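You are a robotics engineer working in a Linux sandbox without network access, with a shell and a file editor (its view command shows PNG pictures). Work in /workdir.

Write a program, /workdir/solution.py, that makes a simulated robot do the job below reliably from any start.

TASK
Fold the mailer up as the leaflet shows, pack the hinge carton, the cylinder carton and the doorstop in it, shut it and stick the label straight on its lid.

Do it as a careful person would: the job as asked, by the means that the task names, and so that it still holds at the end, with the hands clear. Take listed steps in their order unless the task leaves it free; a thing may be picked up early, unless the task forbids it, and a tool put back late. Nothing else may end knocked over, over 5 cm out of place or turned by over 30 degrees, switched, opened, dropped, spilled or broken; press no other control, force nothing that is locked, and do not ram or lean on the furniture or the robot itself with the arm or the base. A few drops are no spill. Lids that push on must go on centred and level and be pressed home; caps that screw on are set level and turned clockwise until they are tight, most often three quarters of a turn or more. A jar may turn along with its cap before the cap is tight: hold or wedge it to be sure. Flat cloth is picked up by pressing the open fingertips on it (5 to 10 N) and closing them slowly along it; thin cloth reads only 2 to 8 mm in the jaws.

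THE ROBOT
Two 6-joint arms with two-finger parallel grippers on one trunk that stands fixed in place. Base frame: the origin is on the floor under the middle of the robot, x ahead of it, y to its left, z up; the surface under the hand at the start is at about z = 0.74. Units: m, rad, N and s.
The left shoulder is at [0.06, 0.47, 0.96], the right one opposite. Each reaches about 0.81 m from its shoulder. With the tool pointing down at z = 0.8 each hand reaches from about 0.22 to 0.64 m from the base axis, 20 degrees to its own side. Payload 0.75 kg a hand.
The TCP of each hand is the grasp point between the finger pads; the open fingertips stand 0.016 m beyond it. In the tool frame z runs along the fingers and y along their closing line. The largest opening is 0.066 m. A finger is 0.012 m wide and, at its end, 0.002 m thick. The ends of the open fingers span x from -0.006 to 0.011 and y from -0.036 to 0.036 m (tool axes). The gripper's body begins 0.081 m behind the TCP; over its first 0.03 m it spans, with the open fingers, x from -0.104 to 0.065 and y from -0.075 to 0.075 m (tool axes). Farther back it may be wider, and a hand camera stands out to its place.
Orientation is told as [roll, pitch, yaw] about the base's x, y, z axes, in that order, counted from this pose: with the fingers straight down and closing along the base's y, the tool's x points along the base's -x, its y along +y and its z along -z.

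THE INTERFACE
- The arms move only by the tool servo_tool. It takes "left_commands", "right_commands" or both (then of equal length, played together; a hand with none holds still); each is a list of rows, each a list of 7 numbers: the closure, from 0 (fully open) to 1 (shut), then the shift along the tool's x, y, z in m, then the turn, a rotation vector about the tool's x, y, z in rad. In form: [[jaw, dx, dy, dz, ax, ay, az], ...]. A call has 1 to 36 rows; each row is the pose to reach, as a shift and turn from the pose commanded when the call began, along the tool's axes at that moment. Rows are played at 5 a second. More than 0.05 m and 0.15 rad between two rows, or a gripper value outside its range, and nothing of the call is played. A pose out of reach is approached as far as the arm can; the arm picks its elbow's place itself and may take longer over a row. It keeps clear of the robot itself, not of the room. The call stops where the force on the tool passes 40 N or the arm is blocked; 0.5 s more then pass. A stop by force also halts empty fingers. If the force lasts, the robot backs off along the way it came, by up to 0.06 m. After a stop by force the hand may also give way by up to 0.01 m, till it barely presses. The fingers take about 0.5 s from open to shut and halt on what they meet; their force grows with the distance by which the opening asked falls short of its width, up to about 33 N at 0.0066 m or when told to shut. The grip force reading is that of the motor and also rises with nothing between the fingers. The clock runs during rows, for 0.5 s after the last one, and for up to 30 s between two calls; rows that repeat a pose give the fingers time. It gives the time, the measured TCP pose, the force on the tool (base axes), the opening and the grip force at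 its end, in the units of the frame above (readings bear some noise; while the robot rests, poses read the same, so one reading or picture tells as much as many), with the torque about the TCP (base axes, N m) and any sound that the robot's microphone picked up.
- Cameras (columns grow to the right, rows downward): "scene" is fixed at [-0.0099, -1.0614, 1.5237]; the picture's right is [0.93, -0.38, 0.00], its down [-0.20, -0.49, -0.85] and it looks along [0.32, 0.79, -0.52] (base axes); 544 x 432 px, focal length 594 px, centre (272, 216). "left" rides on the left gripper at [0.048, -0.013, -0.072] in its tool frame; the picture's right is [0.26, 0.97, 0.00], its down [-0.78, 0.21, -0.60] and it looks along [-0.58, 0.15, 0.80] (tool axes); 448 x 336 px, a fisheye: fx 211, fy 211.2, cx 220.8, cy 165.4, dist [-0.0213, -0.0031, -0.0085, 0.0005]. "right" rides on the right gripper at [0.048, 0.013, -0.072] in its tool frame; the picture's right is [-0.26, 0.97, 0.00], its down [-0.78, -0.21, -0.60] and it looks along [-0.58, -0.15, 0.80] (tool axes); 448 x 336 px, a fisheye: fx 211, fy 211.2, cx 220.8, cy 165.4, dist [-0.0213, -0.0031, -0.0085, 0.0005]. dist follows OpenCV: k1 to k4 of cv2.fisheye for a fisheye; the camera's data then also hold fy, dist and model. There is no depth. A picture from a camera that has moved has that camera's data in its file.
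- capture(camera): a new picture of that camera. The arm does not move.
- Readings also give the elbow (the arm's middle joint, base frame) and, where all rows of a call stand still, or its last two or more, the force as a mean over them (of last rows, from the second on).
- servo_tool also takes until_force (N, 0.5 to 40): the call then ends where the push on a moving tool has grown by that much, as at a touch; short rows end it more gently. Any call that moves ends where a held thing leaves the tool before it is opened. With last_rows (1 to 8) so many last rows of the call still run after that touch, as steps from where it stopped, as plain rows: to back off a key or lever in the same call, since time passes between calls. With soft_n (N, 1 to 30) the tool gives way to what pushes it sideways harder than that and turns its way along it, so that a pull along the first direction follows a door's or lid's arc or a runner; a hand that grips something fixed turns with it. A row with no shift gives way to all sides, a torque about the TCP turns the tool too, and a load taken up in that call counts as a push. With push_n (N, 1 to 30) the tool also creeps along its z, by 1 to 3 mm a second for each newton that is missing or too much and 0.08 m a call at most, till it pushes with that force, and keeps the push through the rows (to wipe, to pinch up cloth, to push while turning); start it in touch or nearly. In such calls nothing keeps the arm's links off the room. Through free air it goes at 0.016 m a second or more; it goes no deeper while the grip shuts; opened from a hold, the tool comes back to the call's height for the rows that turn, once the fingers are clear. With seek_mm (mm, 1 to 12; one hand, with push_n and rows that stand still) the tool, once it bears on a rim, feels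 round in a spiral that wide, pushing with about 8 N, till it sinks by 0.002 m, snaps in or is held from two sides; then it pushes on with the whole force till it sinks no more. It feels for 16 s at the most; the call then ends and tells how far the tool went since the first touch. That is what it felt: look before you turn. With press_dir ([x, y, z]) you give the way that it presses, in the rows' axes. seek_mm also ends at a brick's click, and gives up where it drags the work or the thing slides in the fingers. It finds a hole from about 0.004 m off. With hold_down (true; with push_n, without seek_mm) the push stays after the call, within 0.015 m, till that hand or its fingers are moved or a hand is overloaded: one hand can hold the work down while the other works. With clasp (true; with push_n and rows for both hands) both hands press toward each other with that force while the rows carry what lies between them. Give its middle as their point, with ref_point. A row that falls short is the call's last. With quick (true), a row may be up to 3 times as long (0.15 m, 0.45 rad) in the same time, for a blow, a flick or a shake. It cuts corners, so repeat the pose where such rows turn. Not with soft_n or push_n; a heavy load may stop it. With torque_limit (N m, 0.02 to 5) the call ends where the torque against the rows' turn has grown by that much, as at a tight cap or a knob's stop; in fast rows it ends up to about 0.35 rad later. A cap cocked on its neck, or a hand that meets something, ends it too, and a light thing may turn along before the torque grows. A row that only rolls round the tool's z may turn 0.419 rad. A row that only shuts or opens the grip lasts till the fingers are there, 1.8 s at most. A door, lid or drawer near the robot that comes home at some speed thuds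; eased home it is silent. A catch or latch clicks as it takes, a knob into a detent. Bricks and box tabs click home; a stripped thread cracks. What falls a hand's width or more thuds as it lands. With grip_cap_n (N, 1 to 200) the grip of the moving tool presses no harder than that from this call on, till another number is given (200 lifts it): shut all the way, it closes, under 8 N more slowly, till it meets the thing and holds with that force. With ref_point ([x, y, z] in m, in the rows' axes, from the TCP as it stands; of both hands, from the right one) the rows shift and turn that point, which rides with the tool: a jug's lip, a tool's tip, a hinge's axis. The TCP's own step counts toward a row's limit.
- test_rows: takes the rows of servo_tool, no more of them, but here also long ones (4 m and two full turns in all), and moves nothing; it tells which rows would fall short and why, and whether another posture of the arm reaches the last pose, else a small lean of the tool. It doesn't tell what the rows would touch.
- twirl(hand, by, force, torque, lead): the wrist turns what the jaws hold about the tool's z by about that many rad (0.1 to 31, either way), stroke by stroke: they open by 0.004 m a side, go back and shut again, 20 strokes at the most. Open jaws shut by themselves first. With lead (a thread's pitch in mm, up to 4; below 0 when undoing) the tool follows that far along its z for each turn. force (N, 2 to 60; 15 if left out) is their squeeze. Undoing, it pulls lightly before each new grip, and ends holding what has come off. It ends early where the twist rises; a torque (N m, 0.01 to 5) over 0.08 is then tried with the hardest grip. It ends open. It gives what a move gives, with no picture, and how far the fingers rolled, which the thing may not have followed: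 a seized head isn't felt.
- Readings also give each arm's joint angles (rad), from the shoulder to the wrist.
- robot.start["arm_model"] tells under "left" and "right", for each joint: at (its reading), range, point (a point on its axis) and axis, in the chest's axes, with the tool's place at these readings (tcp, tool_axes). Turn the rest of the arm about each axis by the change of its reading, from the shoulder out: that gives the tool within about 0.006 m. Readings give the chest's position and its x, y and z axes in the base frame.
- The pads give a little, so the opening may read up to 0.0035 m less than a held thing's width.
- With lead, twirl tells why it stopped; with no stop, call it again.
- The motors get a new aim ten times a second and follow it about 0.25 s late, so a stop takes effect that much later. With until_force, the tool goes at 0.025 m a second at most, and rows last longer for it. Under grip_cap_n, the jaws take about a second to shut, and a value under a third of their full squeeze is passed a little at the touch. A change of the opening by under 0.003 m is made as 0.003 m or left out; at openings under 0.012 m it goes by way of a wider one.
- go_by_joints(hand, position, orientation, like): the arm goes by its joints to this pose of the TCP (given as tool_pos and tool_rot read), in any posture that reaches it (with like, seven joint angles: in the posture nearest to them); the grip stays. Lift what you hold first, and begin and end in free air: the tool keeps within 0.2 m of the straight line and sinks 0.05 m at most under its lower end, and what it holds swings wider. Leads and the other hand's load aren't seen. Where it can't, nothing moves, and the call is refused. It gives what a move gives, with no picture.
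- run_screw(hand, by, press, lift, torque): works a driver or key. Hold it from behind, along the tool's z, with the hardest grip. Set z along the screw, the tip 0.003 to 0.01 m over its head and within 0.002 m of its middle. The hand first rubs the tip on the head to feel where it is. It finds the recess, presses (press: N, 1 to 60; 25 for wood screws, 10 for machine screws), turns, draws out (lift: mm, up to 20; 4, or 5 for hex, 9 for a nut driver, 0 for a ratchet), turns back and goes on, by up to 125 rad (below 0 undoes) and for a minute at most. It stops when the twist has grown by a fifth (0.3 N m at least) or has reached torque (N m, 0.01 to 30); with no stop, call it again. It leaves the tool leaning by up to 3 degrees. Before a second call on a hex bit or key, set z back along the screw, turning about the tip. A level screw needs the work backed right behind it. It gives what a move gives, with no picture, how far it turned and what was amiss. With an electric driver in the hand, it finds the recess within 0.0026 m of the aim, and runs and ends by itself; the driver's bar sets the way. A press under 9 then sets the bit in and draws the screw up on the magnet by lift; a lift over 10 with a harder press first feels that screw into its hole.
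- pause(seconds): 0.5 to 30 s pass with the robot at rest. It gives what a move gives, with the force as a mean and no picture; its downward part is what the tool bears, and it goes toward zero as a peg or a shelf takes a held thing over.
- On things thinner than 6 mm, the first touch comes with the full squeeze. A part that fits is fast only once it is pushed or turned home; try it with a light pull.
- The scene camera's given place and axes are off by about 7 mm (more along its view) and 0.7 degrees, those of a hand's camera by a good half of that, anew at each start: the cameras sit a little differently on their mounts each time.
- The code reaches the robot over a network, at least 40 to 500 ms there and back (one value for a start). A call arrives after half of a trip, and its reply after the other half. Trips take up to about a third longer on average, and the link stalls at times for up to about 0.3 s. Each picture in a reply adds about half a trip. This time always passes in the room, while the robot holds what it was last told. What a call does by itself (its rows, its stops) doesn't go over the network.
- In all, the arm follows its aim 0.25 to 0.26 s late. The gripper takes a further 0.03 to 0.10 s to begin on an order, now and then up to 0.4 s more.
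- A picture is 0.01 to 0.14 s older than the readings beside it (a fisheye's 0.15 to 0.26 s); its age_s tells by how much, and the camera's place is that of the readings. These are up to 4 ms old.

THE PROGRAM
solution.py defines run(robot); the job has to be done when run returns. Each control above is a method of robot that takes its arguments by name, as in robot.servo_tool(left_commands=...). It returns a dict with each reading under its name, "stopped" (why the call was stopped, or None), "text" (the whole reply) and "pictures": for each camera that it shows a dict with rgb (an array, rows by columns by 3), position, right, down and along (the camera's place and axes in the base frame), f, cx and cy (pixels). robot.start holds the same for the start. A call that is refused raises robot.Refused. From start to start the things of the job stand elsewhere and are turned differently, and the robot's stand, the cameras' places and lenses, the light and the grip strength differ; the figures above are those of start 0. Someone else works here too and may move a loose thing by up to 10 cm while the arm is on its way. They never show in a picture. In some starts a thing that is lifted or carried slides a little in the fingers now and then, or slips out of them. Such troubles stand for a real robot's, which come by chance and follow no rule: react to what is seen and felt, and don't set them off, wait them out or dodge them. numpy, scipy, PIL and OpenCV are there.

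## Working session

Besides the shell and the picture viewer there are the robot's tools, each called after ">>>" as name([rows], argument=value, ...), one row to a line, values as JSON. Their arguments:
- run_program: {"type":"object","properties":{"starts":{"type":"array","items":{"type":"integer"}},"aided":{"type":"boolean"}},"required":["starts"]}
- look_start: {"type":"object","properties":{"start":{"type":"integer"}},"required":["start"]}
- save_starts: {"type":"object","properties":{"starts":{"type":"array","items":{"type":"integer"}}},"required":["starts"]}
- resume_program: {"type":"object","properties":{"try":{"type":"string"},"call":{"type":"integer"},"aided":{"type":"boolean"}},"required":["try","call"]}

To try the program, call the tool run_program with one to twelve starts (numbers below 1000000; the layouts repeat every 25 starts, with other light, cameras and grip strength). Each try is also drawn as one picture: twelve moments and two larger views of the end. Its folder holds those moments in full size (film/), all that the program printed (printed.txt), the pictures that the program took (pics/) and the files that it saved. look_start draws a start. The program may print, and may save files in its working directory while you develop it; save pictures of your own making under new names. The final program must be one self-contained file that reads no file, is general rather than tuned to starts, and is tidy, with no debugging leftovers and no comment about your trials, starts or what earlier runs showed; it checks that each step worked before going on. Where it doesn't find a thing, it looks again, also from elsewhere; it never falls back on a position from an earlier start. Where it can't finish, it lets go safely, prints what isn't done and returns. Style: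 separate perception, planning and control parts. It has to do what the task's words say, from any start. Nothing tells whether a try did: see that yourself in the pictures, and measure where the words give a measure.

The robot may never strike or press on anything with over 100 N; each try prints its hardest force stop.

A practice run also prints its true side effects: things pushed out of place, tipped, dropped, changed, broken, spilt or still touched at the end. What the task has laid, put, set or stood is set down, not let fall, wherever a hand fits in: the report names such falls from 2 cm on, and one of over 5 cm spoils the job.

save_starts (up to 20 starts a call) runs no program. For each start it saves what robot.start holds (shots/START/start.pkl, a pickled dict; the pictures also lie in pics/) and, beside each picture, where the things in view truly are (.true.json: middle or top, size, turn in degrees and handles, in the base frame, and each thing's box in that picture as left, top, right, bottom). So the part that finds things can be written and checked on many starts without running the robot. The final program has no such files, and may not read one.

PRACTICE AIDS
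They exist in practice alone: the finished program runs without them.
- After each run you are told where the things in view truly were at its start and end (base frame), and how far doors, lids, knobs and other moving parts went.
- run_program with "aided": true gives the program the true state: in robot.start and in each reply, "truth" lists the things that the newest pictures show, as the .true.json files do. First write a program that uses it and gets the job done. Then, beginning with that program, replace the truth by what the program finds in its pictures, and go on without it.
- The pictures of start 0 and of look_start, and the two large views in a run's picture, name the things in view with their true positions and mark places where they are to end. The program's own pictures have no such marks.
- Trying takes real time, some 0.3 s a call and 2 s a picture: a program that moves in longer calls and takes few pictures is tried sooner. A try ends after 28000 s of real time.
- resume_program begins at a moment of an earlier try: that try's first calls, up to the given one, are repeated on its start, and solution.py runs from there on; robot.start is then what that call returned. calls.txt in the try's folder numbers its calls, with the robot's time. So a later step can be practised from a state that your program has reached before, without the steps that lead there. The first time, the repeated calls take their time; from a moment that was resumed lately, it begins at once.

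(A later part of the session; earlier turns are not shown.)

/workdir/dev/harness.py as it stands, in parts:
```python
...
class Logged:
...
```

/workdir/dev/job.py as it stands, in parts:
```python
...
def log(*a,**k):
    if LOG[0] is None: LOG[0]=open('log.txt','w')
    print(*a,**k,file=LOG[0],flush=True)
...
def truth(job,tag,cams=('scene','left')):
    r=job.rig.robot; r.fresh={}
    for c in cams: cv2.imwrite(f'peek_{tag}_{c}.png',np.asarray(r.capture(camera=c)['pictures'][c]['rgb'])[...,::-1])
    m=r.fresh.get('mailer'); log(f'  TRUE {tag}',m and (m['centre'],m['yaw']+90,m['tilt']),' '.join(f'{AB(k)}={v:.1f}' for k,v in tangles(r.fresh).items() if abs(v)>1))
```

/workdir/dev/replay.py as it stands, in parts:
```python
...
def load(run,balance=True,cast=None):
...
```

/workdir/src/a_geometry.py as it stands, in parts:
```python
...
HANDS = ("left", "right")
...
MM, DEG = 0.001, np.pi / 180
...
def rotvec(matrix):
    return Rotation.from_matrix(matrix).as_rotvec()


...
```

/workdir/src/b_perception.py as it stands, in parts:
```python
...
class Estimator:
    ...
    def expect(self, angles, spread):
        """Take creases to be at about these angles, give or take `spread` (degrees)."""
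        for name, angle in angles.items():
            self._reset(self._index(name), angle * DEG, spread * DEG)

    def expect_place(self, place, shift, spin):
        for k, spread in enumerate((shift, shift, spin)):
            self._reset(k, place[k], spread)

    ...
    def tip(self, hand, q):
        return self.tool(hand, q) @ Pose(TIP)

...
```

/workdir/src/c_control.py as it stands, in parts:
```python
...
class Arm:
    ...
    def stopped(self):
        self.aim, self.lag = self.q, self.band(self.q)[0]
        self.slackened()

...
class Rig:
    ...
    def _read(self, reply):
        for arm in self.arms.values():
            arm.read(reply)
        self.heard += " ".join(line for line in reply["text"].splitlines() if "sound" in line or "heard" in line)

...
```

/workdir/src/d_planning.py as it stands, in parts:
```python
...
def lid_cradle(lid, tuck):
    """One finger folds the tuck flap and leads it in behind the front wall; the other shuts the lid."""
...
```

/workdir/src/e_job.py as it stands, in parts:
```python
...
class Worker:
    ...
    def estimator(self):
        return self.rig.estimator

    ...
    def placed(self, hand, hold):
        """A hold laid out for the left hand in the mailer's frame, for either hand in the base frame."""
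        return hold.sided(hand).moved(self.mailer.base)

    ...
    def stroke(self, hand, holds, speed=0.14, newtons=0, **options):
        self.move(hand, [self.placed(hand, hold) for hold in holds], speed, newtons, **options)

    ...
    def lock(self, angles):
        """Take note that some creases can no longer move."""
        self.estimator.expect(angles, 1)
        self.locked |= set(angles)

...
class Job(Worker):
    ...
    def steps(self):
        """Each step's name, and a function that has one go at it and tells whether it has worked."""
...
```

```bash
cd /workdir && sed -n '/^class Estimator/,$p' src/b_perception.py
```

```text
class Estimator:
    """A Kalman filter over the mailer's shape and the errors of the arms' and cameras' readings."""

    SHAPE = 3 + len(HINGES)
    ARM_SPREAD = np.r_[np.array([1, 0.8, 0.8, 2.5, 2.5, 2.5]) * DEG,       # joint offsets
                       np.array([2, 2, 5]) * MM,                            # the arm's foot
                       np.array([1, 1, 3]) * MM,                            # the gripper on the wrist
                       np.full(3, 4 * MM), np.full(3, 0.35 * DEG)]          # the camera on the gripper
    SCENE_SPREAD = np.r_[np.full(3, 8 * MM), np.full(3, 0.7 * DEG)]
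    JITTER = np.r_[np.full(3, 0.8 * MM), np.full(3, 0.2 * DEG)]
    # Silhouettes of the open fingers as (x, z) in mm from the TCP: the camera's side, the far side.
    FINGERS = ([(28, -34), (10, 15.7), (0, 15.9), (-1.9, -39.7)],
               [(21.7, -22.4), (9.6, 16), (0.2, 16), (-9, -22)])

    def __init__(self, kinematics):
        self.kinematics = kinematics
        n, m = self.SHAPE, len(self.ARM_SPREAD)
        self.part = {"left": slice(n, n + m), "right": slice(n + m, n + 2 * m),
                     "scene": slice(n + 2 * m, n + 2 * m + 6)}
        spread = np.r_[0.03, 0.03, 0.1, np.full(len(HINGES), 1e-3),
                       self.ARM_SPREAD, self.ARM_SPREAD, self.SCENE_SPREAD]
        self.x, self.P = np.zeros(len(spread)), np.diag(spread ** 2)

    @staticmethod
    def shape(x):
        return Mailer(x[:3], zip(HINGES, x[3:]))

    @property
    def mailer(self):
        return self.shape(self.x)

    def _index(self, name):
        return 3 + HINGES.index(name)

    def doubt(self, name):
        """The standard deviation of a crease's angle, in degrees."""
        k = self._index(name)
        return np.sqrt(self.P[k, k]) / DEG

    def _reset(self, k, value, spread):
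        self.P[k, :] = self.P[:, k] = 0
        self.x[k], self.P[k, k] = value, spread ** 2

    def expect(self, angles, spread):
        """Take creases to be at about these angles, give or take `spread` (degrees)."""
        for name, angle in angles.items():
            self._reset(self._index(name), angle * DEG, spread * DEG)

    def expect_place(self, place, shift, spin):
        for k, spread in enumerate((shift, shift, spin)):
            self._reset(k, place[k], spread)

    def loosen(self, shift=0.0, spin=0.0, creases=None):
        """Allow for the mailer having slid, and for creases having moved (by degrees)."""
        self.P[[0, 1, 2], [0, 1, 2]] += np.array([shift, shift, spin]) ** 2
        for name, spread in (creases or {}).items():
            self.P[self._index(name), self._index(name)] += (spread * DEG) ** 2

    def fix_calibration(self):
        self.P[self.SHAPE:, :] = self.P[:, self.SHAPE:] = 0

    def raise_arm(self, hand, by):
        """Correct the height of a hand's fingertips, leaving its camera where it was."""
        e = self.x[self.part[hand]]
        e[11] -= by
        e[14] += by

    def tool(self, hand, q):
        """Where the TCP truly is at these joint readings."""
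        e = self.x[self.part[hand]]
        return self.kinematics[hand].forward(q + e[:6]).shifted(e[6:9]) @ Pose(e[9:12])

    def tip(self, hand, q):
        return self.tool(hand, q) @ Pose(TIP)

    def joints_for(self, hand, tip, near=None):
        """The joint readings at which the fingertips truly take a pose, or None."""
        e = self.x[self.part[hand]]
        goal = tip.shifted(-e[6:9]) @ Pose(-TIP - e[9:12])
        q = self.kinematics[hand].inverse(goal, None if near is None else near + e[:6])
        return None if q is None else q - e[:6]

    def postures(self, hand, p, R):
        """As joints_for, for arrays of fingertip poses, whether in reach or not."""
        e = self.x[self.part[hand]]
        return self.kinematics[hand].postures(p - e[6:9] - R @ (TIP + e[9:12]), R) - e[:6]

    def _mount(self, view):
        """A hand camera's pose on its gripper."""
        e = self.x[self.part[view.name]]
        told = self.kinematics[view.name].forward(view.joints[view.name]).inverse() @ view.told
        return Pose(told.p + e[12:15], turn(e[15:18]) @ told.R)

    def place(self, view):
        """Set a view's camera pose; return how that pose depends on the state."""
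        part = self.part[view.name]
        e, slopes = self.x[part], np.zeros((6, len(self.x)))
        if view.name == "scene":
            view.pose = Pose(view.told.p + e[:3], turn(e[3:]) @ view.told.R)
            slopes[:, part] = np.eye(6)
        else:
            q = view.joints[view.name]
            tool = self.tool(view.name, q)
            view.pose = tool @ self._mount(view)
            joints = self.kinematics[view.name].jacobian(q + e[:6], view.pose.p - e[6:9])
            both = np.kron(np.eye(2), tool.R)
            slopes[:, part] = np.hstack([joints, np.eye(6)[:, :3], both[:, :3], both])
        view.hide_grippers({hand: self.tip(hand, view.joints[hand]) for hand in HANDS})
        return slopes

    def fit_fingers(self, views):
        """Find how a hand camera sits on its mount, from its pictures of the open fingers: roughly, then finely."""
        image = gaussian_filter(np.mean([view.rgb.max(2).clip(0, 120) for view in views], 0), 0.6)
        for reach, noise in ((30, 3.0), (7, 0.6)):
            for outline, side in zip(self.FINGERS, (-1, 1)):
                corners = np.array([(x, side * SIDE[views[0].name] * 32.7, z) for x, z in outline]) * MM
                self._fit_finger(views[0], image, corners, reach, noise)

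    def _fit_finger(self, view, image, corners, reach, noise):
        mount = self._mount(view)
        pixels = view.lens.project(mount.inverse()(corners))
        points, normals = [], []
        for a, b in zip(pixels[:-1], pixels[1:]):
            length, along = np.linalg.norm(b - a), unit(b - a)
            normal = np.array([-along[1], along[0]])
            normal *= np.sign(normal @ (a + b - pixels[0] - pixels[-1]))
            for point in a + np.arange(1.5, length - 1, 1.5)[:, None] * along:
                if np.linalg.norm(point - pixels[1]) < 35:
                    points.append(point)
                    normals.append(normal)
        shifts = np.mgrid[-1:1:61j, -1:1:61j].reshape(2, -1).T * reach
        places, normals = shifts[:, None] + np.array(points), np.array(normals) * (0.5 + reach / 30)
        shift = shifts[(sample(image, places + normals) - sample(image, places - normals)).mean(1).argmax()]
        end = corners[1:3].mean(0)
        H, first = np.zeros((2, len(self.x))), self.part[view.name].start + 12
        for k, d in enumerate(np.eye(6) * 1e-5):
            moved = Pose(mount.p + d[:3], turn(d[3:]) @ mount.R)
            H[:, first + k] = (view.lens.project(moved.inverse()(end)) - view.lens.project(mount.inverse()(end))) / 1e-5
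        gain = self.P @ H.T @ np.linalg.inv(H @ self.P @ H.T + np.eye(2) * noise ** 2)
        self.x, self.P = self.x + gain @ shift, self.P - gain @ H @ self.P

    def observe(self, view, start=None):
        """Fit the mailer to a view. Return the share of its expected outline that was found.
        `start` is a first guess of the camera's error, as a shift and a turn."""
        n = self.SHAPE
        A = np.vstack([np.eye(len(self.x))[:n], self.place(view)])
        S = A @ self.P @ A.T + np.diag(np.r_[np.full(n, 1e-10), self.JITTER ** 2])
        prior, camera = np.linalg.inv(S), view.pose
        z, fitted = np.zeros(n + 6), S
        if start is not None:
            z[n:] = start
        for loose in (1.0, 0.6, 0.35, 0.2, 0.1, 0.0, 0.0):
            mailer = self.shape(self.x[:n] + z[:n])
            view.pose = Pose(camera.p + z[n:n + 3], turn(z[n + 3:]) @ camera.R)
            edges = Edges(mailer, view)
            if len(edges.index) < 12:
                view.pose = camera
                return 0.0
            J = edges.slopes(mailer, view)
            spread = np.sqrt(((J @ (S * loose ** 2 + fitted * (loose < 1))) * J).sum(1))
            reach = (2.5 * spread + 2.5).clip(0, 8 + 24 * loose)
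            offset, weight = edges.search(view, reach)
            scale, step = np.maximum(reach / 4, 0.8), np.zeros(n + 6)
            for _ in range(6):
                miss = offset - J @ step
                w = weight / (1 + (miss / scale / 1.5) ** 2) ** 2 / (2.5 * scale) ** 2
                fitted = np.linalg.inv(J.T @ (J * w[:, None]) + prior)
                step = fitted @ (J.T @ (w * offset) - prior @ z)
            z = z + step
        self.edges, self.found = edges, (weight > 0.2) & (np.abs(miss) < 1.6)
        share = self.found[edges.outline].sum() / (edges.outline.sum() + 5)
        if share > 0.4:
            gain = self.P @ A.T @ prior
            self.x, self.P = self.x + gain @ z, self.P - gain @ (S - fitted) @ gain.T
        else:
            view.pose = camera
        return share

    def search(self, views, shift, spin):
        """Find the mailer afresh by its silhouette, when it may have moved too far for `observe`."""
        shape = Mailer((0, 0, 0), self.mailer.angle)
        outlines = [outline - EZ * TABLE_Z for outline in shape.outlines()]

        def overlap(place):
            base = on_table(*place)
            return sum(view.overlap([base(outline) for outline in outlines]) for view in views)

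        self.expect_place(climb(overlap, self.x[:3], np.array([shift, shift, spin]), 8, 36), 6 * MM, 2 * DEG)

    def scan(self, views, shapes, expected):
        """Try some sets of angles (degrees) for creases, and keep the one that the views bear out best."""
        def likeness(angles):
            mailer = self.mailer.folded(angles)
            total = -min(sum(abs(angle - expected.degrees(name)) for name, angle in angles.items()) / 10, 2.5)
            for view in views:
                edges = Edges(mailer, view, RIM.moved_by[:, [HINGES.index(name) for name in angles]].any(1))
                total += (edges.strength(view, np.arange(-2.5, 2.6, 0.5)).max(1) - 0.3).sum()
                total += view.overlap(mailer.outlines()) / 60
            return total

        self.expect(max(shapes, key=likeness), 4)

    def scan_side(self, views, hand, expected):
        """Find how far a side stands up and how far its end is curled; the first crease of the curl gives first."""
        self.scan(views, [{f"{hand} outer": outer, f"{hand} top": min(curl, top), f"{hand} inner": max(curl - top, 0)}
                          for outer in range(0, 91, 10) for curl in range(0, 181, 12) for top in [45 + (curl > 140) * 36]], expected)

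    def refit(self, views, doubtful, loose, reach):
        """Fit the mailer anew after it has been handled, and may have slid by up to `reach`. `doubtful` lists the
        angles that some creases may have; `loose` names those that may have given a little. Return the share found."""
        expected = self.mailer
        sides = [hand for hand in HANDS if f"{hand} inner" in doubtful]
        for _ in range(1 + len(sides)):
            for hand in sides:
                self.scan_side(views, hand, expected)
            self.search(views, reach, reach * 6)
            self.loosen(creases={**dict.fromkeys(loose, 6), **dict.fromkeys(doubtful, 12)})
            for view in views:
                self.observe(view)
        for name, angles in doubtful.items():
            self.scan(views, [{name: angle} for angle in angles], expected)
        self.loosen(0.003, DEG, dict.fromkeys(loose, 3))
        return np.mean([self.observe(view) for view in views])

    def observe_flat(self, view):
        """As observe, for the flat blank and a camera whose pose may still be far off."""
        self.place(view)
        x, y, yaw = self.x[:3]
        seen, _ = match_blank([view], yaw + np.arange(-10, 11, 2.5) * DEG, within((x, y), 0.06))
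        fix = on_table(x, y, yaw) @ on_table(*seen).inverse()
        return self.observe(view, np.r_[fix(view.pose.p) - view.pose.p, rotvec(fix.R)])
```

```bash
cd /workdir && grep -n "lid_cradle\|BACKSTOPS\|TUCK_VIEW\|SHUT_LID\|TUCK_\|def tuck" src/*.py && sed -n '/^def lid_cradle/,/^class \|^def label/p' src/d_planning.py | head -90
```

```text
src/d_planning.py:276:SHUT_LID = {"lid": 91, "tuck": 89, "left wing": 89, "right wing": 89}
src/d_planning.py:526:def tuck_pinch(lid, tuck, opening, y=78):
src/d_planning.py:532:TUCK_TAKE = [tuck_pinch(0, 0, 30, y) for y in (125, 95, 78)]
src/d_planning.py:533:TUCK_FOLD = [tuck_pinch(*angles, 0) for angles in ((15, 20), (30, 55), (42, 95), (52, 65), (61, 45), (45, 42), (32, 44))]
src/d_planning.py:534:TUCK_LEAVE = [tuck_pinch(32, 44, 14), tuck_pinch(32, 44, 14, 125)]
src/d_planning.py:535:TUCK_VIEW = at((-60, 130, 190), leaning(-60, 25, -90), 60)
src/d_planning.py:536:BACKSTOPS = [[at((67 + gap, y, 33), tool_axes(-np.array(backward), EX), opening) for gap in (14, -2)]
src/d_planning.py:540:def lid_cradle(lid, tuck):
src/d_planning.py:634:    strokes = [("right", sum(lid_cradle(27, 45), [])), ("left", BACKSTOPS[0]), ("right", TUCK_TAKE + TUCK_FOLD + TUCK_LEAVE),
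src/e_job.py:672:        self.goto("right", TUCK_TAKE[0])
src/e_job.py:674:        with self.changing({"lid": 27, "tuck": 42}, viewpoints=[TUCK_VIEW]):
src/e_job.py:675:            self.stroke("right", TUCK_TAKE[1:], 0.06)
src/e_job.py:676:            self.rig.settle("right", self.placed("right", TUCK_TAKE[-1]))
src/e_job.py:681:            self.stroke("right", TUCK_FOLD, 0.06, spin=0.45, touching=True, rest=1)
src/e_job.py:682:            self.stroke("right", TUCK_LEAVE[:1], rest=1)
src/e_job.py:683:            self.stroke("right", TUCK_LEAVE[1:], 0.08)
src/e_job.py:687:        behind, backstop = self.easiest("left", BACKSTOPS)
src/e_job.py:691:        fold, shut = lid_cradle(self.mailer.degrees("lid"), 45)
src/e_job.py:697:            self.estimator.expect(SHUT_LID, 2)
src/e_job.py:700:            self.lock(SHUT_LID)
def lid_cradle(lid, tuck):
    """One finger folds the tuck flap and leads it in behind the front wall; the other shuts the lid."""
    def axes(tilt):
        return turn(-EY * tilt * DEG) @ leaning(-90, 14, -90)

    def both(lid, tuck, radius, tilt, opening):
        return at(on_tuck(lid, tuck, radius, -16, 1), axes(tilt), opening, -1)

    first = both(lid, tuck, 36, 20, 50)
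    fold = [both(*row) for row in ((43, 50, 38, 24, 50), (51, 60, 38, 28, 50), (53, 74, 38, 32, 50),
                                   (54, 90, 38, 36, 50), (55, 106, 38, 40, 46), (56, 122, 38, 42, 38),
                                   (63, 121, 37, 42, 36), (69, 114, 33, 42, 36))]
    shut = [at(on_lid(angle, 90, -16), axes(tilt), 40, 1) for angle, tilt in ((76, 25), (84, 5), (91, -5))]
    return [first.shifted(EZ * 0.02), first] + fold, shut


def in_box(y, z, opening=0.0, pitch=5):
    """A hold inside the open box, with the camera turned away from the lid."""
    return at((2, y, z), leaning(0, pitch, 180), opening)


class LabelGrip:
```

```bash
cd /workdir && sed -n 520,556p src/d_planning.py && ls runs/103_start320 runs/103_start320/film runs/104_start320 && ls runs/103_start320/pics | grep png | tail -40 | tr '\n' ' ' && sed -n 455,500p runs/103_start320/calls.txt | cut -c1-200; cat dev/replay.py
```

```text
    """The way to a pinch from above on the upright tuck flap, deep enough to take in the lid's edge."""
    axes = turn(-EX * lean * DEG) @ leaning(0, -1, -90)
    above, down = (at(on_tuck(0, 0, radius, 62), axes, 50) for radius in (20, -8))
    return [above.shifted(EY * 0.065), above, down]


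def tuck_pinch(lid, tuck, opening, y=78):
    """The hold on the tuck flap from its side."""
    return at(on_tuck(lid, tuck, 26, y), turn(-EY * (lid + tuck - 1) * DEG) @ tool_axes(-EY, -EZ), opening)


TOP_PINCHES = [top_pinch(lean) for lean in (0, 10, 20)]
TUCK_TAKE = [tuck_pinch(0, 0, 30, y) for y in (125, 95, 78)]
TUCK_FOLD = [tuck_pinch(*angles, 0) for angles in ((15, 20), (30, 55), (42, 95), (52, 65), (61, 45), (45, 42), (32, 44))]
TUCK_LEAVE = [tuck_pinch(32, 44, 14), tuck_pinch(32, 44, 14, 125)]
TUCK_VIEW = at((-60, 130, 190), leaning(-60, 25, -90), 60)
BACKSTOPS = [[at((67 + gap, y, 33), tool_axes(-np.array(backward), EX), opening) for gap in (14, -2)]
             for y, backward, opening in ((28, (0.38, 0.6, 0.7), 54), (42, (0.34, 0.72, 0.6), 46), (55, (0.3, 0.78, 0.55), 40))]


def lid_cradle(lid, tuck):
    """One finger folds the tuck flap and leads it in behind the front wall; the other shuts the lid."""
    def axes(tilt):
        return turn(-EY * tilt * DEG) @ leaning(-90, 14, -90)

    def both(lid, tuck, radius, tilt, opening):
        return at(on_tuck(lid, tuck, radius, -16, 1), axes(tilt), opening, -1)

    first = both(lid, tuck, 36, 20, 50)
    fold = [both(*row) for row in ((43, 50, 38, 24, 50), (51, 60, 38, 28, 50), (53, 74, 38, 32, 50),
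                                   (54, 90, 38, 36, 50), (55, 106, 38, 40, 46), (56, 122, 38, 42, 38),
                                   (63, 121, 37, 42, 36), (69, 114, 33, 42, 36))]
    shut = [at(on_lid(angle, 90, -16), axes(tilt), 40, 1) for angle, tilt in ((76, 25), (84, 5), (91, -5))]
    return [first.shifted(EZ * 0.02), first] + fold, shut


def in_box(y, z, opening=0.0, pitch=5):
runs/103_start320:
calls.txt
film
film.png
pics
printed.txt
solution.py

runs/103_start320/film:
00_0s.png
01_52s.png
02_89s.png
03_128s.png
04_199s.png
05_285s.png
06_399s.png
07_559s.png
08_768s.png
09_902s.png
10_1057s.png
11_1190s.png

runs/104_start320:
calls.txt
ck_0.pkl
ck_end.pkl
film
film.png
log.txt
pics
printed.txt
solution.py
505_left.png 512_right.png 527_left.png 530_right.png 533_right.png 541_left.png 544_right.png 547_left.png 551_right.png 554_left.png 557_right.png 561_right.png 569_left.png 572_right.png 575_left.png 578_right.png 583_left.png 586_right.png 599_left.png 602_right.png 605_left.png 608_right.png 611_left.png 614_right.png 619_right.png 622_right.png 625_left.png 628_right.png 631_left.png 634_right.png 637_left.png 640_right.png 643_left.png 646_right.png 650_right.png 653_right.png 657_left.png 660_right.png 663_left.png 666_right.png 455 921.8 s servo_tool
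456 922.9 s servo_tool
457 924.0 s servo_tool
458 925.1 s servo_tool
459 926.6 s servo_tool
460 932.0 s servo_tool
461 932.1 s capture
462 933.9 s servo_tool
463 935.0 s servo_tool
464 936.1 s servo_tool
465 937.2 s servo_tool
466 938.7 s servo_tool
467 940.2 s servo_tool
468 942.8 s servo_tool
469 950.7 s servo_tool
470 952.4 s servo_tool
471 953.5 s servo_tool
472 954.8 s servo_tool
473 956.9 s servo_tool
474 958.1 s pause
475 958.3 s capture
476 963.0 s servo_tool
477 964.2 s pause
478 964.4 s capture
479 971.2 s servo_tool
480 972.7 s servo_tool
481 972.9 s capture
482 976.1 s servo_tool
483 981.9 s servo_tool
484 983.6 s servo_tool
485 985.5 s servo_tool
486 987.6 s servo_tool
487 991.3 s servo_tool
488 992.5 s pause
489 992.7 s capture
490 994.9 s servo_tool
491 996.1 s pause
492 996.3 s capture
493 999.3 s servo_tool
494 1000.5 s pause
495 1000.7 s capture
496 1001.9 s servo_tool
497 1003.1 s pause
498 1003.3 s capture
499 1005.9 s servo_tool
500 1007.1 s pause
"""dev: rebuild the survey's views of a run from its pictures"""
import sys,json; sys.path.insert(0,'/workdir/dev')
from job import *
import job as J
J.log=lambda *a,**k:None
def pic(f):
    d=json.load(open(f[:-4]+'.json')); d['rgb']=cv2.imread(f)[...,::-1]; return d
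def told(d): return Pose(d['position'],Rotation.from_matrix(np.column_stack([d['right'],d['down'],d['along']])).as_matrix())
def truth(s):
    T={}
    for f in glob.glob(f'/workdir/shots/{200+s%25}/pics/*.true.json'):
        t=json.load(open(f))
        for x in (t['things'] if isinstance(t,dict) else t): T[short(x['name'])]=x
    return T
def load(run,balance=True,cast=None):
    D=f'/workdir/runs/{run}'; j0=pickle.load(open(D+'/ck_0.pkl','rb'))[0]
    job=pickle.load(open(next(f for f in (D+'/ck_0a.pkl',D+'/ck_1.pkl') if os.path.exists(f)),'rb'))[0]
    P={n:[pic(f) for f in sorted(glob.glob(D+f'/pics/*_{n}.png'))[:8]] for n in ('scene','left','right')}
    if cast:
        for n in P:
            for d in P[n]: d['rgb']=(d['rgb']*cast[n]).clip(0,255)
    Q={}
    for h in HANDS:
        K=j0.rig.arms[h].kinematics; q=j0.rig.arms[h].q; M=K.forward(q).inverse()@told(P[h][0])
        Q[h]=[K.postures(t.p,t.R) for t in (told(d)@M.inverse() for d in P[h])]
    views=[]
    for k in range(8):
        for n in (('scene',) if k==0 else ())+HANDS:
            v=View(n,P[n][k],{h:Q[h][k] for h in HANDS},dict(left=.066,right=.066),colour_gains(P[n][0]['rgb']) if balance else 1.0)
            job.estimator.place(v); views.append(v)
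    return job,views
if __name__=='__main__':
  for run in sys.argv[1:] or sorted(os.path.basename(d) for d in glob.glob('/workdir/runs/07[45]*')):
    job,views=load(run); T=truth(int(run.split('start')[1])); out=[]; top=TableTop(views)
    for t in job.things+[job.label]:
        t.place=None
        sh=t.find(views,(lambda x,y:(x>.2)&(x<.75)&(y>-.65)&(y<-.08)) if t.name=='label' else top.holds)
        out.append(f"{sh:.2f}"+(str(np.round(np.r_[t.place[:2]*1e3-np.array(T[t.name]['centre'][:2])*1e3,wrap(t.place[2]-(T[t.name]['yaw']+90*(t.name=='label'))*DEG,np.pi)/DEG*(not t.round)]).astype(int)) if t.place is not None and t.name in T else '-'))
    print(run,*out,flush=True)
```

```bash
cd /workdir && cat > solution.py <<'E'
import sys; sys.path.insert(0,'/workdir/dev')
from job import *
def run(robot):
    job,n=pickle.load(open('/workdir/runs/104_start320/ck_end.pkl','rb')); rig=job.rig; rig.robot=Logged(robot,n); JOB[0]=job
    rig._read(robot.start)
    truth(job,'a',('scene','left','right'))
    for h in HANDS: log(h,np.round(rig.tip(h).p*1e3,1),rig.arms[h].opening,rig.arms[h].force)
E
echo ok
```

```text
ok
```

>>> resume_program(try="103_start320", call=482, aided=true)

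```text
start 320: the program ran to its end; ended at 977 s after 3 calls; force stops 0; side effects: none; picture: runs/105_start320/film.png
truly, at the start (base frame, m): mailer middle [0.316, 0.049, 0.741], turned -76.0 degrees; hinge carton middle [0.299, 0.436, 0.749], turned -178.0 degrees; mailer inside top [0.32, 0.05, 0.743], turned -76.0 degrees; cylinder carton middle [0.606, 0.296, 0.75], turned -104.0 degrees; doorstop middle [0.389, 0.311, 0.75], turned -89.0 degrees; label middle [0.463, -0.264, 0.815], turned -81.0 degrees; mailer right outer wall middle [0.348, -0.082, 0.741], turned to 0.0 degrees (shut 90.0, open 0.0); mailer back wall middle [0.407, 0.071, 0.741], turned to -0.0 degrees (shut 90.0, open 0.0); mailer right back ear middle [0.435, -0.053, 0.741], turned to 0.0 degrees (shut 90.0, open 0.0); mailer right wall top middle [0.356, -0.116, 0.741], turned to 0.0 degrees (shut 90.0, open 0.0); mailer front wall middle [0.226, 0.027, 0.741], turned to 0.0 degrees (shut 90.0, open 0.0); mailer right front ear middle [0.257, -0.096, 0.741], turned to -0.0 degrees (shut 90.0, open 0.0); mailer right inner wall middle [0.364, -0.149, 0.741], turned to 0.0 degrees (shut 90.0, open 0.0); mailer lid middle [0.495, 0.092, 0.741], turned to -0.0 degrees (shut 90.0, open 0.0); mailer right lid wing middle [0.523, -0.02, 0.741], turned to 0.0 degrees (shut 90.0, open 0.0); mailer left outer wall middle [0.284, 0.18, 0.741], turned to 0.0 degrees (shut 90.0, open 0.0)
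truly, at the end (base frame, m): label middle [0.463, -0.264, 0.815], turned -81.0 degrees; mailer back wall middle [0.416, 0.014, 0.773], turned to 91.1 degrees (shut 90.0, open 0.0); mailer tuck flap middle [0.334, 0.014, 0.921], turned to 40.4 degrees (shut 90.0, open 0.0); mailer left back ear middle [0.389, 0.114, 0.771], turned to 89.6 degrees (shut 90.0, open 0.0); mailer lid middle [0.388, 0.014, 0.858], turned to 26.6 degrees (shut 90.0, open 0.0); mailer left inner wall middle [0.356, 0.111, 0.775], turned to 99.0 degrees (shut 90.0, open 0.0); mailer left wall top middle [0.356, 0.114, 0.805], turned to 80.3 degrees (shut 90.0, open 0.0); mailer left outer wall middle [0.356, 0.118, 0.773], turned to 89.6 degrees (shut 90.0, open 0.0); mailer left lid wing middle [0.367, 0.108, 0.848], turned to 86.2 degrees (shut 90.0, open 0.0); mailer front wall middle [0.294, 0.014, 0.773], turned to 89.4 degrees (shut 90.0, open 0.0); mailer right wall top middle [0.355, -0.086, 0.805], turned to 80.2 degrees (shut 90.0, open 0.0); mailer right lid wing middle [0.366, -0.08, 0.848], turned to 85.5 degrees (shut 90.0, open 0.0); mailer right outer wall middle [0.355, -0.089, 0.773], turned to 89.6 degrees (shut 90.0, open 0.0); label feeder middle [0.506, -0.257, 0.777], turned -81.0 degrees; leaflet middle [0.785, 0.071, 0.873], turned -85.0 degrees
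truly, parts that move: mailer right outer wall turns from 90 (shut) to 0 (open) degrees: 0 at the start, 0 to 90.5 on the way, 89.6 at the end; mailer back wall turns from 90 (shut) to 0 (open) degrees: -0 at the start, -0 to 91.2 on the way, 91.1 at the end; mailer right back ear turns from 90 (shut) to 0 (open) degrees: 0 at the start, -2.3 to 163.7 on the way, 89.6 at the end; mailer right wall top turns from 90 (shut) to 0 (open) degrees: 0 at the start, -0.2 to 99.5 on the way, 80.2 at the end; mailer front wall turns from 90 (shut) to 0 (open) degrees: 0 at the start, -0.1 to 90.9 on the way, 89.4 at the end; mailer right front ear turns from 90 (shut) to 0 (open) degrees: -0 at the start, -2.8 to 168.5 on the way, 89.6 at the end; mailer right inner wall turns from 90 (shut) to 0 (open) degrees: 0 at the start, 0 to 110.4 on the way, 99 at the end; mailer lid turns from 90 (shut) to 0 (open) degrees: -0 at the start, -1 to 50.5 on the way, 26.6 at the end
```

```bash
cd /workdir && cat runs/105_start320/log.txt; python -c "
import cv2,numpy as np
D='runs/105_start320/'
a=[cv2.imread(D+f'peek_a_{c}.png') for c in ('scene','left','right')]
a[0]=cv2.resize(a[0][60:330,130:470],(544,432))
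a=[cv2.resize(x,(560,420)) for x in a]
cv2.imwrite('tmp/v.png',np.hstack(a))"
```

```text
  TRUE a ([0.355, 0.014, 0.741], 0.0, 0) b=91.1 tuck=40.4 LbE=89.6 lid=26.6 Li=99.0 Ltop=80.3 Lo=89.6 Lw=86.2 LfE=89.6 f=89.4 RbE=89.6 Rtop=80.2 Rw=85.5 Ro=89.6
left [424.1  41.6 774.2] 0.054 [ 3.8 -1.5 -4.2]
right [348.6  31.7 954.3] 0.05 [-0.3  0.2  3.8]
```

View /workdir/tmp/v.png

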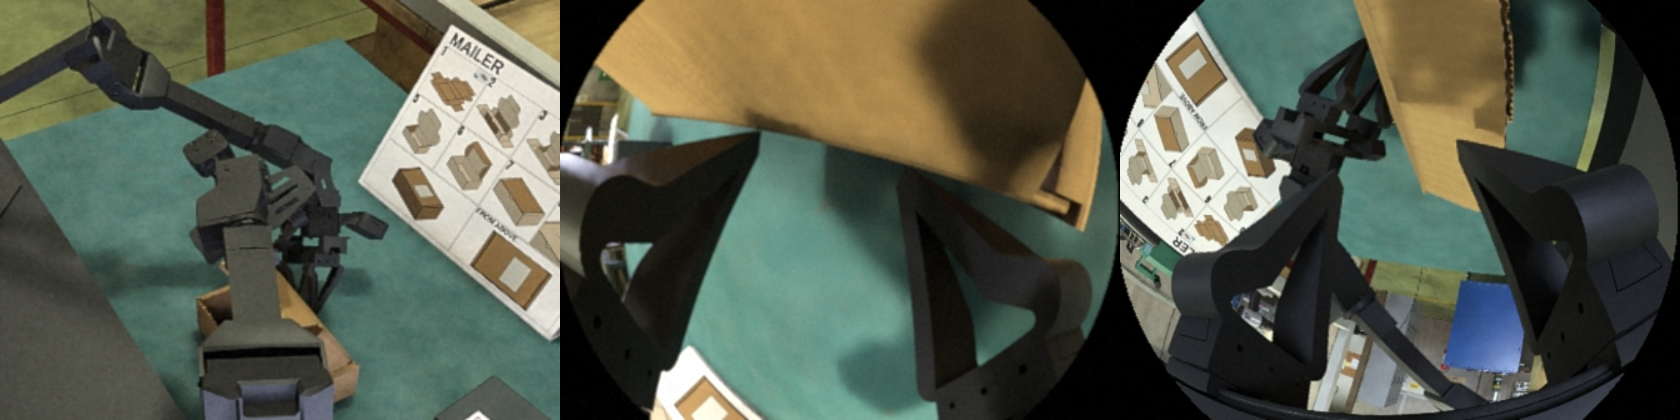

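```bash
cd /workdir && cat > solution.py <<'E'
import sys; sys.path.insert(0,'/workdir/dev')
from job import *
def run(robot):
    job,n=pickle.load(open('/workdir/runs/104_start320/ck_end.pkl','rb')); rig=job.rig; rig.robot=Logged(robot,n); JOB[0]=job
    rig._read(robot.start); log(robot.start['text'])
    truth(job,'a',('scene','left','right'))
    job.estimator.expect_place(np.array([.355,.014,0]),.001,.01)
    fold,shut=lid_cradle(27,45)
    for h in fold+shut: p=job.placed('right',h); log(np.round(p.p*1e3,1),np.round(rotvec(p.R@rig.tip('right').R.T)/DEG))
    for h in HANDS: log(h,np.round(rig.tip(h).p*1e3,1),rig.arms[h].opening,rig.arms[h].force)
E
echo ok
```

```text
ok
```

>>> resume_program(try="103_start320", call=483, aided=true)

```text
start 320: the program ran to its end; ended at 983 s after 3 calls; force stops 0; side effects: order box lid is still touched; picture: runs/106_start320/film.png
truly, at the start (base frame, m): mailer middle [0.316, 0.049, 0.741], turned -76.0 degrees; hinge carton middle [0.299, 0.436, 0.749], turned -178.0 degrees; mailer inside top [0.32, 0.05, 0.743], turned -76.0 degrees; cylinder carton middle [0.606, 0.296, 0.75], turned -104.0 degrees; doorstop middle [0.389, 0.311, 0.75], turned -89.0 degrees; label middle [0.463, -0.264, 0.815], turned -81.0 degrees; mailer right outer wall middle [0.348, -0.082, 0.741], turned to 0.0 degrees (shut 90.0, open 0.0); mailer back wall middle [0.407, 0.071, 0.741], turned to -0.0 degrees (shut 90.0, open 0.0); mailer right back ear middle [0.435, -0.053, 0.741], turned to 0.0 degrees (shut 90.0, open 0.0); mailer right wall top middle [0.356, -0.116, 0.741], turned to 0.0 degrees (shut 90.0, open 0.0); mailer front wall middle [0.226, 0.027, 0.741], turned to 0.0 degrees (shut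 90.0, open 0.0); mailer right front ear middle [0.257, -0.096, 0.741], turned to -0.0 degrees (shut 90.0, open 0.0); mailer right inner wall middle [0.364, -0.149, 0.741], turned to 0.0 degrees (shut 90.0, open 0.0); mailer lid middle [0.495, 0.092, 0.741], turned to -0.0 degrees (shut 90.0, open 0.0); mailer right lid wing middle [0.523, -0.02, 0.741], turned to 0.0 degrees (shut 90.0, open 0.0); mailer left outer wall middle [0.284, 0.18, 0.741], turned to 0.0 degrees (shut 90.0, open 0.0)
truly, at the end (base frame, m): label middle [0.463, -0.264, 0.815], turned -81.0 degrees; mailer back wall middle [0.417, 0.015, 0.773], turned to 91.2 degrees (shut 90.0, open 0.0); mailer tuck flap middle [0.278, 0.016, 0.805], turned to 52.2 degrees (shut 90.0, open 0.0); mailer lid middle [0.357, 0.016, 0.814], turned to 79.3 degrees (shut 90.0, open 0.0); mailer left back ear middle [0.391, 0.116, 0.771], turned to 89.6 degrees (shut 90.0, open 0.0); mailer left inner wall middle [0.357, 0.112, 0.775], turned to 99.0 degrees (shut 90.0, open 0.0); mailer left lid wing middle [0.353, 0.108, 0.791], turned to 88.8 degrees (shut 90.0, open 0.0); mailer left wall top middle [0.357, 0.116, 0.805], turned to 80.3 degrees (shut 90.0, open 0.0); mailer left outer wall middle [0.357, 0.119, 0.773], turned to 89.6 degrees (shut 90.0, open 0.0); mailer right lid wing middle [0.352, -0.077, 0.791], turned to 88.8 degrees (shut 90.0, open 0.0); mailer right wall top middle [0.356, -0.084, 0.805], turned to 80.2 degrees (shut 90.0, open 0.0); mailer right inner wall middle [0.356, -0.081, 0.775], turned to 99.0 degrees (shut 90.0, open 0.0); mailer right outer wall middle [0.355, -0.088, 0.773], turned to 89.6 degrees (shut 90.0, open 0.0); label feeder middle [0.506, -0.257, 0.777], turned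 -81.0 degrees; leaflet middle [0.785, 0.071, 0.873], turned -85.0 degrees
truly, parts that move: mailer right outer wall turns from 90 (shut) to 0 (open) degrees: 0 at the start, 0 to 89.6 on the way, 89.6 at the end; mailer back wall turns from 90 (shut) to 0 (open) degrees: -0 at the start, -0 to 91.2 on the way, 91.2 at the end; mailer right back ear turns from 90 (shut) to 0 (open) degrees: 0 at the start, 0 to 0 on the way, 0 at the end; mailer right wall top turns from 90 (shut) to 0 (open) degrees: 0 at the start, 0 to 80.2 on the way, 80.2 at the end; mailer front wall turns from 90 (shut) to 0 (open) degrees: 0 at the start, 0 to 89.4 on the way, 89.3 at the end; mailer right front ear turns from 90 (shut) to 0 (open) degrees: -0 at the start, -0 to -0 on the way, -0 at the end; mailer right inner wall turns from 90 (shut) to 0 (open) degrees: 0 at the start, 0 to 99 on the way, 99 at the end; mailer lid turns from 90 (shut) to 0 (open) degrees: -0 at the start, -0 to 79.3 on the way, 79.3 at the end
```

```bash
cd /workdir && cat runs/106_start320/log.txt | cut -c1-400; python -c "
import cv2,numpy as np
D='runs/106_start320/'
a=[cv2.imread(D+f'peek_a_{c}.png') for c in ('scene','left','right')]
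a[0]=cv2.resize(a[0][160:360,150:420],(544,432))
a=[cv2.resize(x,(560,420)) for x in a]
cv2.imwrite('tmp/v.png',np.hstack(a))"; sed -n '/^def on_lid/,/^def [a-n]/p' src/d_planning.py | head -40
```

```text
time_s: 981.9
left_tool_pos: [0.4295, 0.0521, 0.7839]
left_tool_rot: [-0.722, 0.304, -0.285]
left_force: [1.3, 0.0, -3.1]
left_wrist_torque: [-0.02, -0.15, 0.09]
left_opening: 0.054
left_gripper_force: 0.0
left_joint angles: [0.593, 0.984, 0.0, 1.11, 0.84, 1.216, 0.047]
left_elbow: [0.2939, 0.312, 1.077]
right_tool_pos: [0.3022, 0.0376, 0.8364]
right_tool_rot: [-0.094, -0.263, 1.574]
right_force: [-6.1, -10.6, 3.1]
right_wrist_torque: [0.14, -0.16, 0.01]
right_opening: 0.041
right_gripper_force: 0.1
right_joint angles: [1.115, 0.684, 0.0, 1.323, 0.04, 0.857, -0.468]
right_elbow: [0.1642, -0.258, 1.1551]
right joints allow a turn about the tool's z of: [3.491, -2.443]
chest position: [0.0, 0.0001, 0.9599]
chest axes: [[1.0, 0.0, 0.0], [0.0, 1.0, 0.0], [0.0, 0.0, 1.0]]
  TRUE a ([0.356, 0.016, 0.741], -1.0, 0) b=91.2 tuck=52.2 lid=79.3 f=89.3 LbE=89.6 Li=99.0 Lw=88.8 Ltop=80.3 Lo=89.6 Rw=88.8 Rtop=80.2 Ri=99.0 Ro=89.6
[355.4  30.  954.6] [ -0. -15.  -0.]
[355.4  30.  934.6] [ -0. -15.  -0.]
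[322.4  30.  904.7] [ -0. -19.  -0.]
[311.5  30.  882.5] [ -0. -23.  -0.]
[312.4  30.  871.1] [ -0. -27.  -0.]
[317.5  30.  862.4] [ -0. -31.  -0.]
[323.2  30.  854.8] [ -0. -35.  -0.]
[329.4  30.  848.1] [ -0. -37.  -0.]
[324.9  30.  835.7] [ -0. -37.  -0.]
[318.8  30.  828.4] [ -0. -37.  -0.]
[312.9  30.  820.8] [ -0. -20.  -0.]
[308.5  30.  815.2] [-0.  0. -0.]
[307.7  30.  807.7] [-0. 10. -0.]
left [425.3  41.9 776.5] 0.054 [ 1.3  0.  -3.1]
right [303.4  34.7 819.5] 0.041 [ -6.1 -10.6   3.1]
def on_lid(lid, radius, y):
    """A point of the lid's outer face, `radius` from its crease."""
    return on_panel("lid", {"back": 89, "lid": lid}, (124.7 + radius, y, 0)).p / MM


def top_pinch(lean):
    """The way to a pinch from above on the upright tuck flap, deep enough to take in the lid's edge."""
    axes = turn(-EX * lean * DEG) @ leaning(0, -1, -90)
    above, down = (at(on_tuck(0, 0, radius, 62), axes, 50) for radius in (20, -8))
    return [above.shifted(EY * 0.065), above, down]


def tuck_pinch(lid, tuck, opening, y=78):
    """The hold on the tuck flap from its side."""
    return at(on_tuck(lid, tuck, 26, y), turn(-EY * (lid + tuck - 1) * DEG) @ tool_axes(-EY, -EZ), opening)


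TOP_PINCHES = [top_pinch(lean) for lean in (0, 10, 20)]
TUCK_TAKE = [tuck_pinch(0, 0, 30, y) for y in (125, 95, 78)]
TUCK_FOLD = [tuck_pinch(*angles, 0) for angles in ((15, 20), (30, 55), (42, 95), (52, 65), (61, 45), (45, 42), (32, 44))]
TUCK_LEAVE = [tuck_pinch(32, 44, 14), tuck_pinch(32, 44, 14, 125)]
TUCK_VIEW = at((-60, 130, 190), leaning(-60, 25, -90), 60)
BACKSTOPS = [[at((67 + gap, y, 33), tool_axes(-np.array(backward), EX), opening) for gap in (14, -2)]
             for y, backward, opening in ((28, (0.38, 0.6, 0.7), 54), (42, (0.34, 0.72, 0.6), 46), (55, (0.3, 0.78, 0.55), 40))]


def lid_cradle(lid, tuck):
```

View /workdir/tmp/v.png

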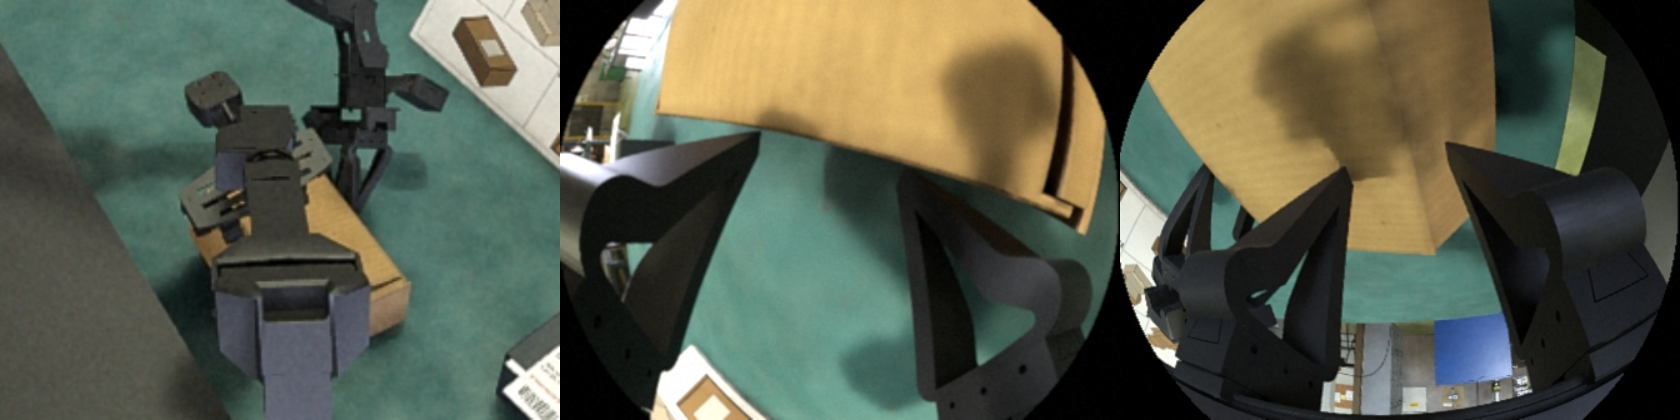

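```bash
cd /workdir && cat > dev/x320.py <<'E'
import sys; sys.path.insert(0,'/workdir/dev')
from job import *
def setup(robot,dx=0.0):
    job,n=pickle.load(open('/workdir/runs/104_start320/ck_end.pkl','rb')); rig=job.rig; rig.robot=Logged(robot,n); JOB[0]=job
    rig._read(robot.start); e=job.estimator
    e.expect_place(np.array([.355+dx,.014,0]),.002,.01)
    job.lock({'front':89.5,'back':91,**{f'{h} {k}':v for h in HANDS for k,v in (('outer',89.6),('top',80),('inner',99),('front ear',89.6),('back ear',89.6))}})
    e.expect({'lid':27,'tuck':41,'left wing':86,'right wing':86},2)
    for a in rig.arms.values(): a.stopped()
    job.done=set(list(job.steps())[:15])
    return job
E
grep -n "def stopped" -A12 src/c_control.py; grep -n "def move" -A60 src/c_control.py | head -110
cat > solution.py <<'E'
import sys; sys.path.insert(0,'/workdir/dev')
from x320 import *
def run(robot):
    job=setup(robot,-.005)
    fold,shut=lid_cradle(27,45)
    for k,h in enumerate(fold[1:]+shut[:2]):
        job.stroke('right',[h],.04,touching=True); truth(job,f'{k}',('right',))
E
```

```text
61:    def stopped(self):
62-        self.aim, self.lag = self.q, self.band(self.q)[0]
63-        self.slackened()
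64-
65-    def arrived(self):
66-        """Learn from where a free move ended. A wide miss means that the command is not the one in mind."""
67-        if self.kinematics.forward(self.aim).gap(self.kinematics.forward(self.q))[0] > 9 * MM:
68-            self.aim, self.command = self.q, self.kinematics.forward(self.q + self.lag)
69-        self.trim = self.trim + 0.25 * (self.aim - self.q).clip(-0.01, 0.01)
70-
71-    def lead(self, aim):
72-        """Advance the aim by one row; return the pose to command for it."""
73-        middle, half = self.band(aim)
219:    def move(self, paths, speed=0.14, touching=False, rest=0, spin=0.55, **options):
220-        """Move hands through waypoints. `touching` tells that they end up pressing on something."""
221-        tracks = {}
222-        for hand, waypoints in paths.items():
223-            self.arms[hand].start_from_reading()
224-            self.arms[hand].touching = touching
225-            tracks[hand] = resample(self.aim(hand), waypoints, speed, spin)
226-        return self.play(tracks, rest, **options)
227-
228-    def follow(self, hand, route, opening, **options):
229-        """Take a free hand along a route given as joint readings, and set its opening on the way."""
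230-        arm, path = self.arms[hand], []
231-        arm.touching = False
232-        arm.start_from_reading()
233-        for a, b in zip(route[:-1], route[1:]):
234-            gap = self.estimator.tip(hand, a).gap(self.estimator.tip(hand, b))
235-            count = int(max(np.abs(b - a).max() / 0.135, *np.divide(gap, (0.036, 0.135)))) + 1
236-            path += [*np.linspace(a, b, count + 1)[1:], b]
237-        openings = np.interp(np.linspace(0, 1, len(path)), (0.25, 0.6), (self.aim(hand).opening, opening))
238-        return self.play({hand: [Hold(self.estimator.tip(hand, q), o) for q, o in zip(path, openings)]}, **options)
239-
240-    def settle(self, hand, goal, within=1.2 * MM):
241-        """Bring a free hand exactly to a pose."""
242-        for _ in range(3):
243-            if self.tip(hand).gap(goal)[0] < within:
244-                break
245-            self.move({hand: [goal]}, 0.05, rest=1)
246-
247-    def grip(self, hand, jaw, **options):
248-        """Open or shut a hand where it is."""
249-        self._send([{hand: (self.arms[hand].command, jaw)}] * 3, options)
250-        return self.arms[hand].opening
251-
252-
```

>>> resume_program(try="103_start320", call=482, aided=true)

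```text
start 320: the program ran to its end; ended at 994 s after 22 calls; force stops 0; side effects: order box back is still touched; order box lid is still touched; picture: runs/107_start320/film.png
truly, at the start (base frame, m): mailer middle [0.316, 0.049, 0.741], turned -76.0 degrees; hinge carton middle [0.299, 0.436, 0.749], turned -178.0 degrees; mailer inside top [0.32, 0.05, 0.743], turned -76.0 degrees; cylinder carton middle [0.606, 0.296, 0.75], turned -104.0 degrees; doorstop middle [0.389, 0.311, 0.75], turned -89.0 degrees; label middle [0.463, -0.264, 0.815], turned -81.0 degrees; mailer right outer wall middle [0.348, -0.082, 0.741], turned to 0.0 degrees (shut 90.0, open 0.0); mailer back wall middle [0.407, 0.071, 0.741], turned to -0.0 degrees (shut 90.0, open 0.0); mailer right back ear middle [0.435, -0.053, 0.741], turned to 0.0 degrees (shut 90.0, open 0.0); mailer right wall top middle [0.356, -0.116, 0.741], turned to 0.0 degrees (shut 90.0, open 0.0); mailer front wall middle [0.226, 0.027, 0.741], turned to 0.0 degrees (shut 90.0, open 0.0); mailer right front ear middle [0.257, -0.096, 0.741], turned to -0.0 degrees (shut 90.0, open 0.0); mailer right inner wall middle [0.364, -0.149, 0.741], turned to 0.0 degrees (shut 90.0, open 0.0); mailer lid middle [0.495, 0.092, 0.741], turned to -0.0 degrees (shut 90.0, open 0.0); mailer right lid wing middle [0.523, -0.02, 0.741], turned to 0.0 degrees (shut 90.0, open 0.0); mailer left outer wall middle [0.284, 0.18, 0.741], turned to 0.0 degrees (shut 90.0, open 0.0)
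truly, at the end (base frame, m): label middle [0.463, -0.264, 0.815], turned -81.0 degrees; mailer back wall middle [0.422, 0.019, 0.773], turned to 91.2 degrees (shut 90.0, open 0.0); mailer tuck flap middle [0.282, 0.019, 0.789], turned to 46.5 degrees (shut 90.0, open 0.0); mailer lid middle [0.361, 0.019, 0.807], turned to 86.6 degrees (shut 90.0, open 0.0); mailer left back ear middle [0.395, 0.119, 0.771], turned to 89.6 degrees (shut 90.0, open 0.0); mailer left lid wing middle [0.36, 0.111, 0.783], turned to 89.0 degrees (shut 90.0, open 0.0); mailer left inner wall middle [0.361, 0.115, 0.775], turned to 98.9 degrees (shut 90.0, open 0.0); mailer left wall top middle [0.361, 0.119, 0.805], turned to 80.3 degrees (shut 90.0, open 0.0); mailer left outer wall middle [0.361, 0.122, 0.773], turned to 89.6 degrees (shut 90.0, open 0.0); mailer right lid wing middle [0.36, -0.074, 0.783], turned to 89.0 degrees (shut 90.0, open 0.0); mailer right wall top middle [0.361, -0.082, 0.805], turned to 80.3 degrees (shut 90.0, open 0.0); mailer right inner wall middle [0.361, -0.078, 0.775], turned to 99.0 degrees (shut 90.0, open 0.0); mailer right outer wall middle [0.361, -0.085, 0.773], turned to 89.7 degrees (shut 90.0, open 0.0); label feeder middle [0.506, -0.257, 0.777], turned -81.0 degrees; leaflet middle [0.785, 0.071, 0.873], turned -85.0 degrees
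truly, parts that move: mailer right outer wall turns from 90 (shut) to 0 (open) degrees: 0 at the start, 0 to 89.7 on the way, 89.7 at the end; mailer back wall turns from 90 (shut) to 0 (open) degrees: -0 at the start, -0 to 91.2 on the way, 91.2 at the end; mailer right back ear turns from 90 (shut) to 0 (open) degrees: 0 at the start, 0 to 0 on the way, 0 at the end; mailer right wall top turns from 90 (shut) to 0 (open) degrees: 0 at the start, 0 to 80.3 on the way, 80.3 at the end; mailer front wall turns from 90 (shut) to 0 (open) degrees: 0 at the start, 0 to 91.2 on the way, 90.9 at the end; mailer right front ear turns from 90 (shut) to 0 (open) degrees: -0 at the start, -0 to -0 on the way, -0 at the end; mailer right inner wall turns from 90 (shut) to 0 (open) degrees: 0 at the start, 0 to 99 on the way, 99 at the end; mailer lid turns from 90 (shut) to 0 (open) degrees: -0 at the start, -0 to 86.6 on the way, 86.6 at the end
```

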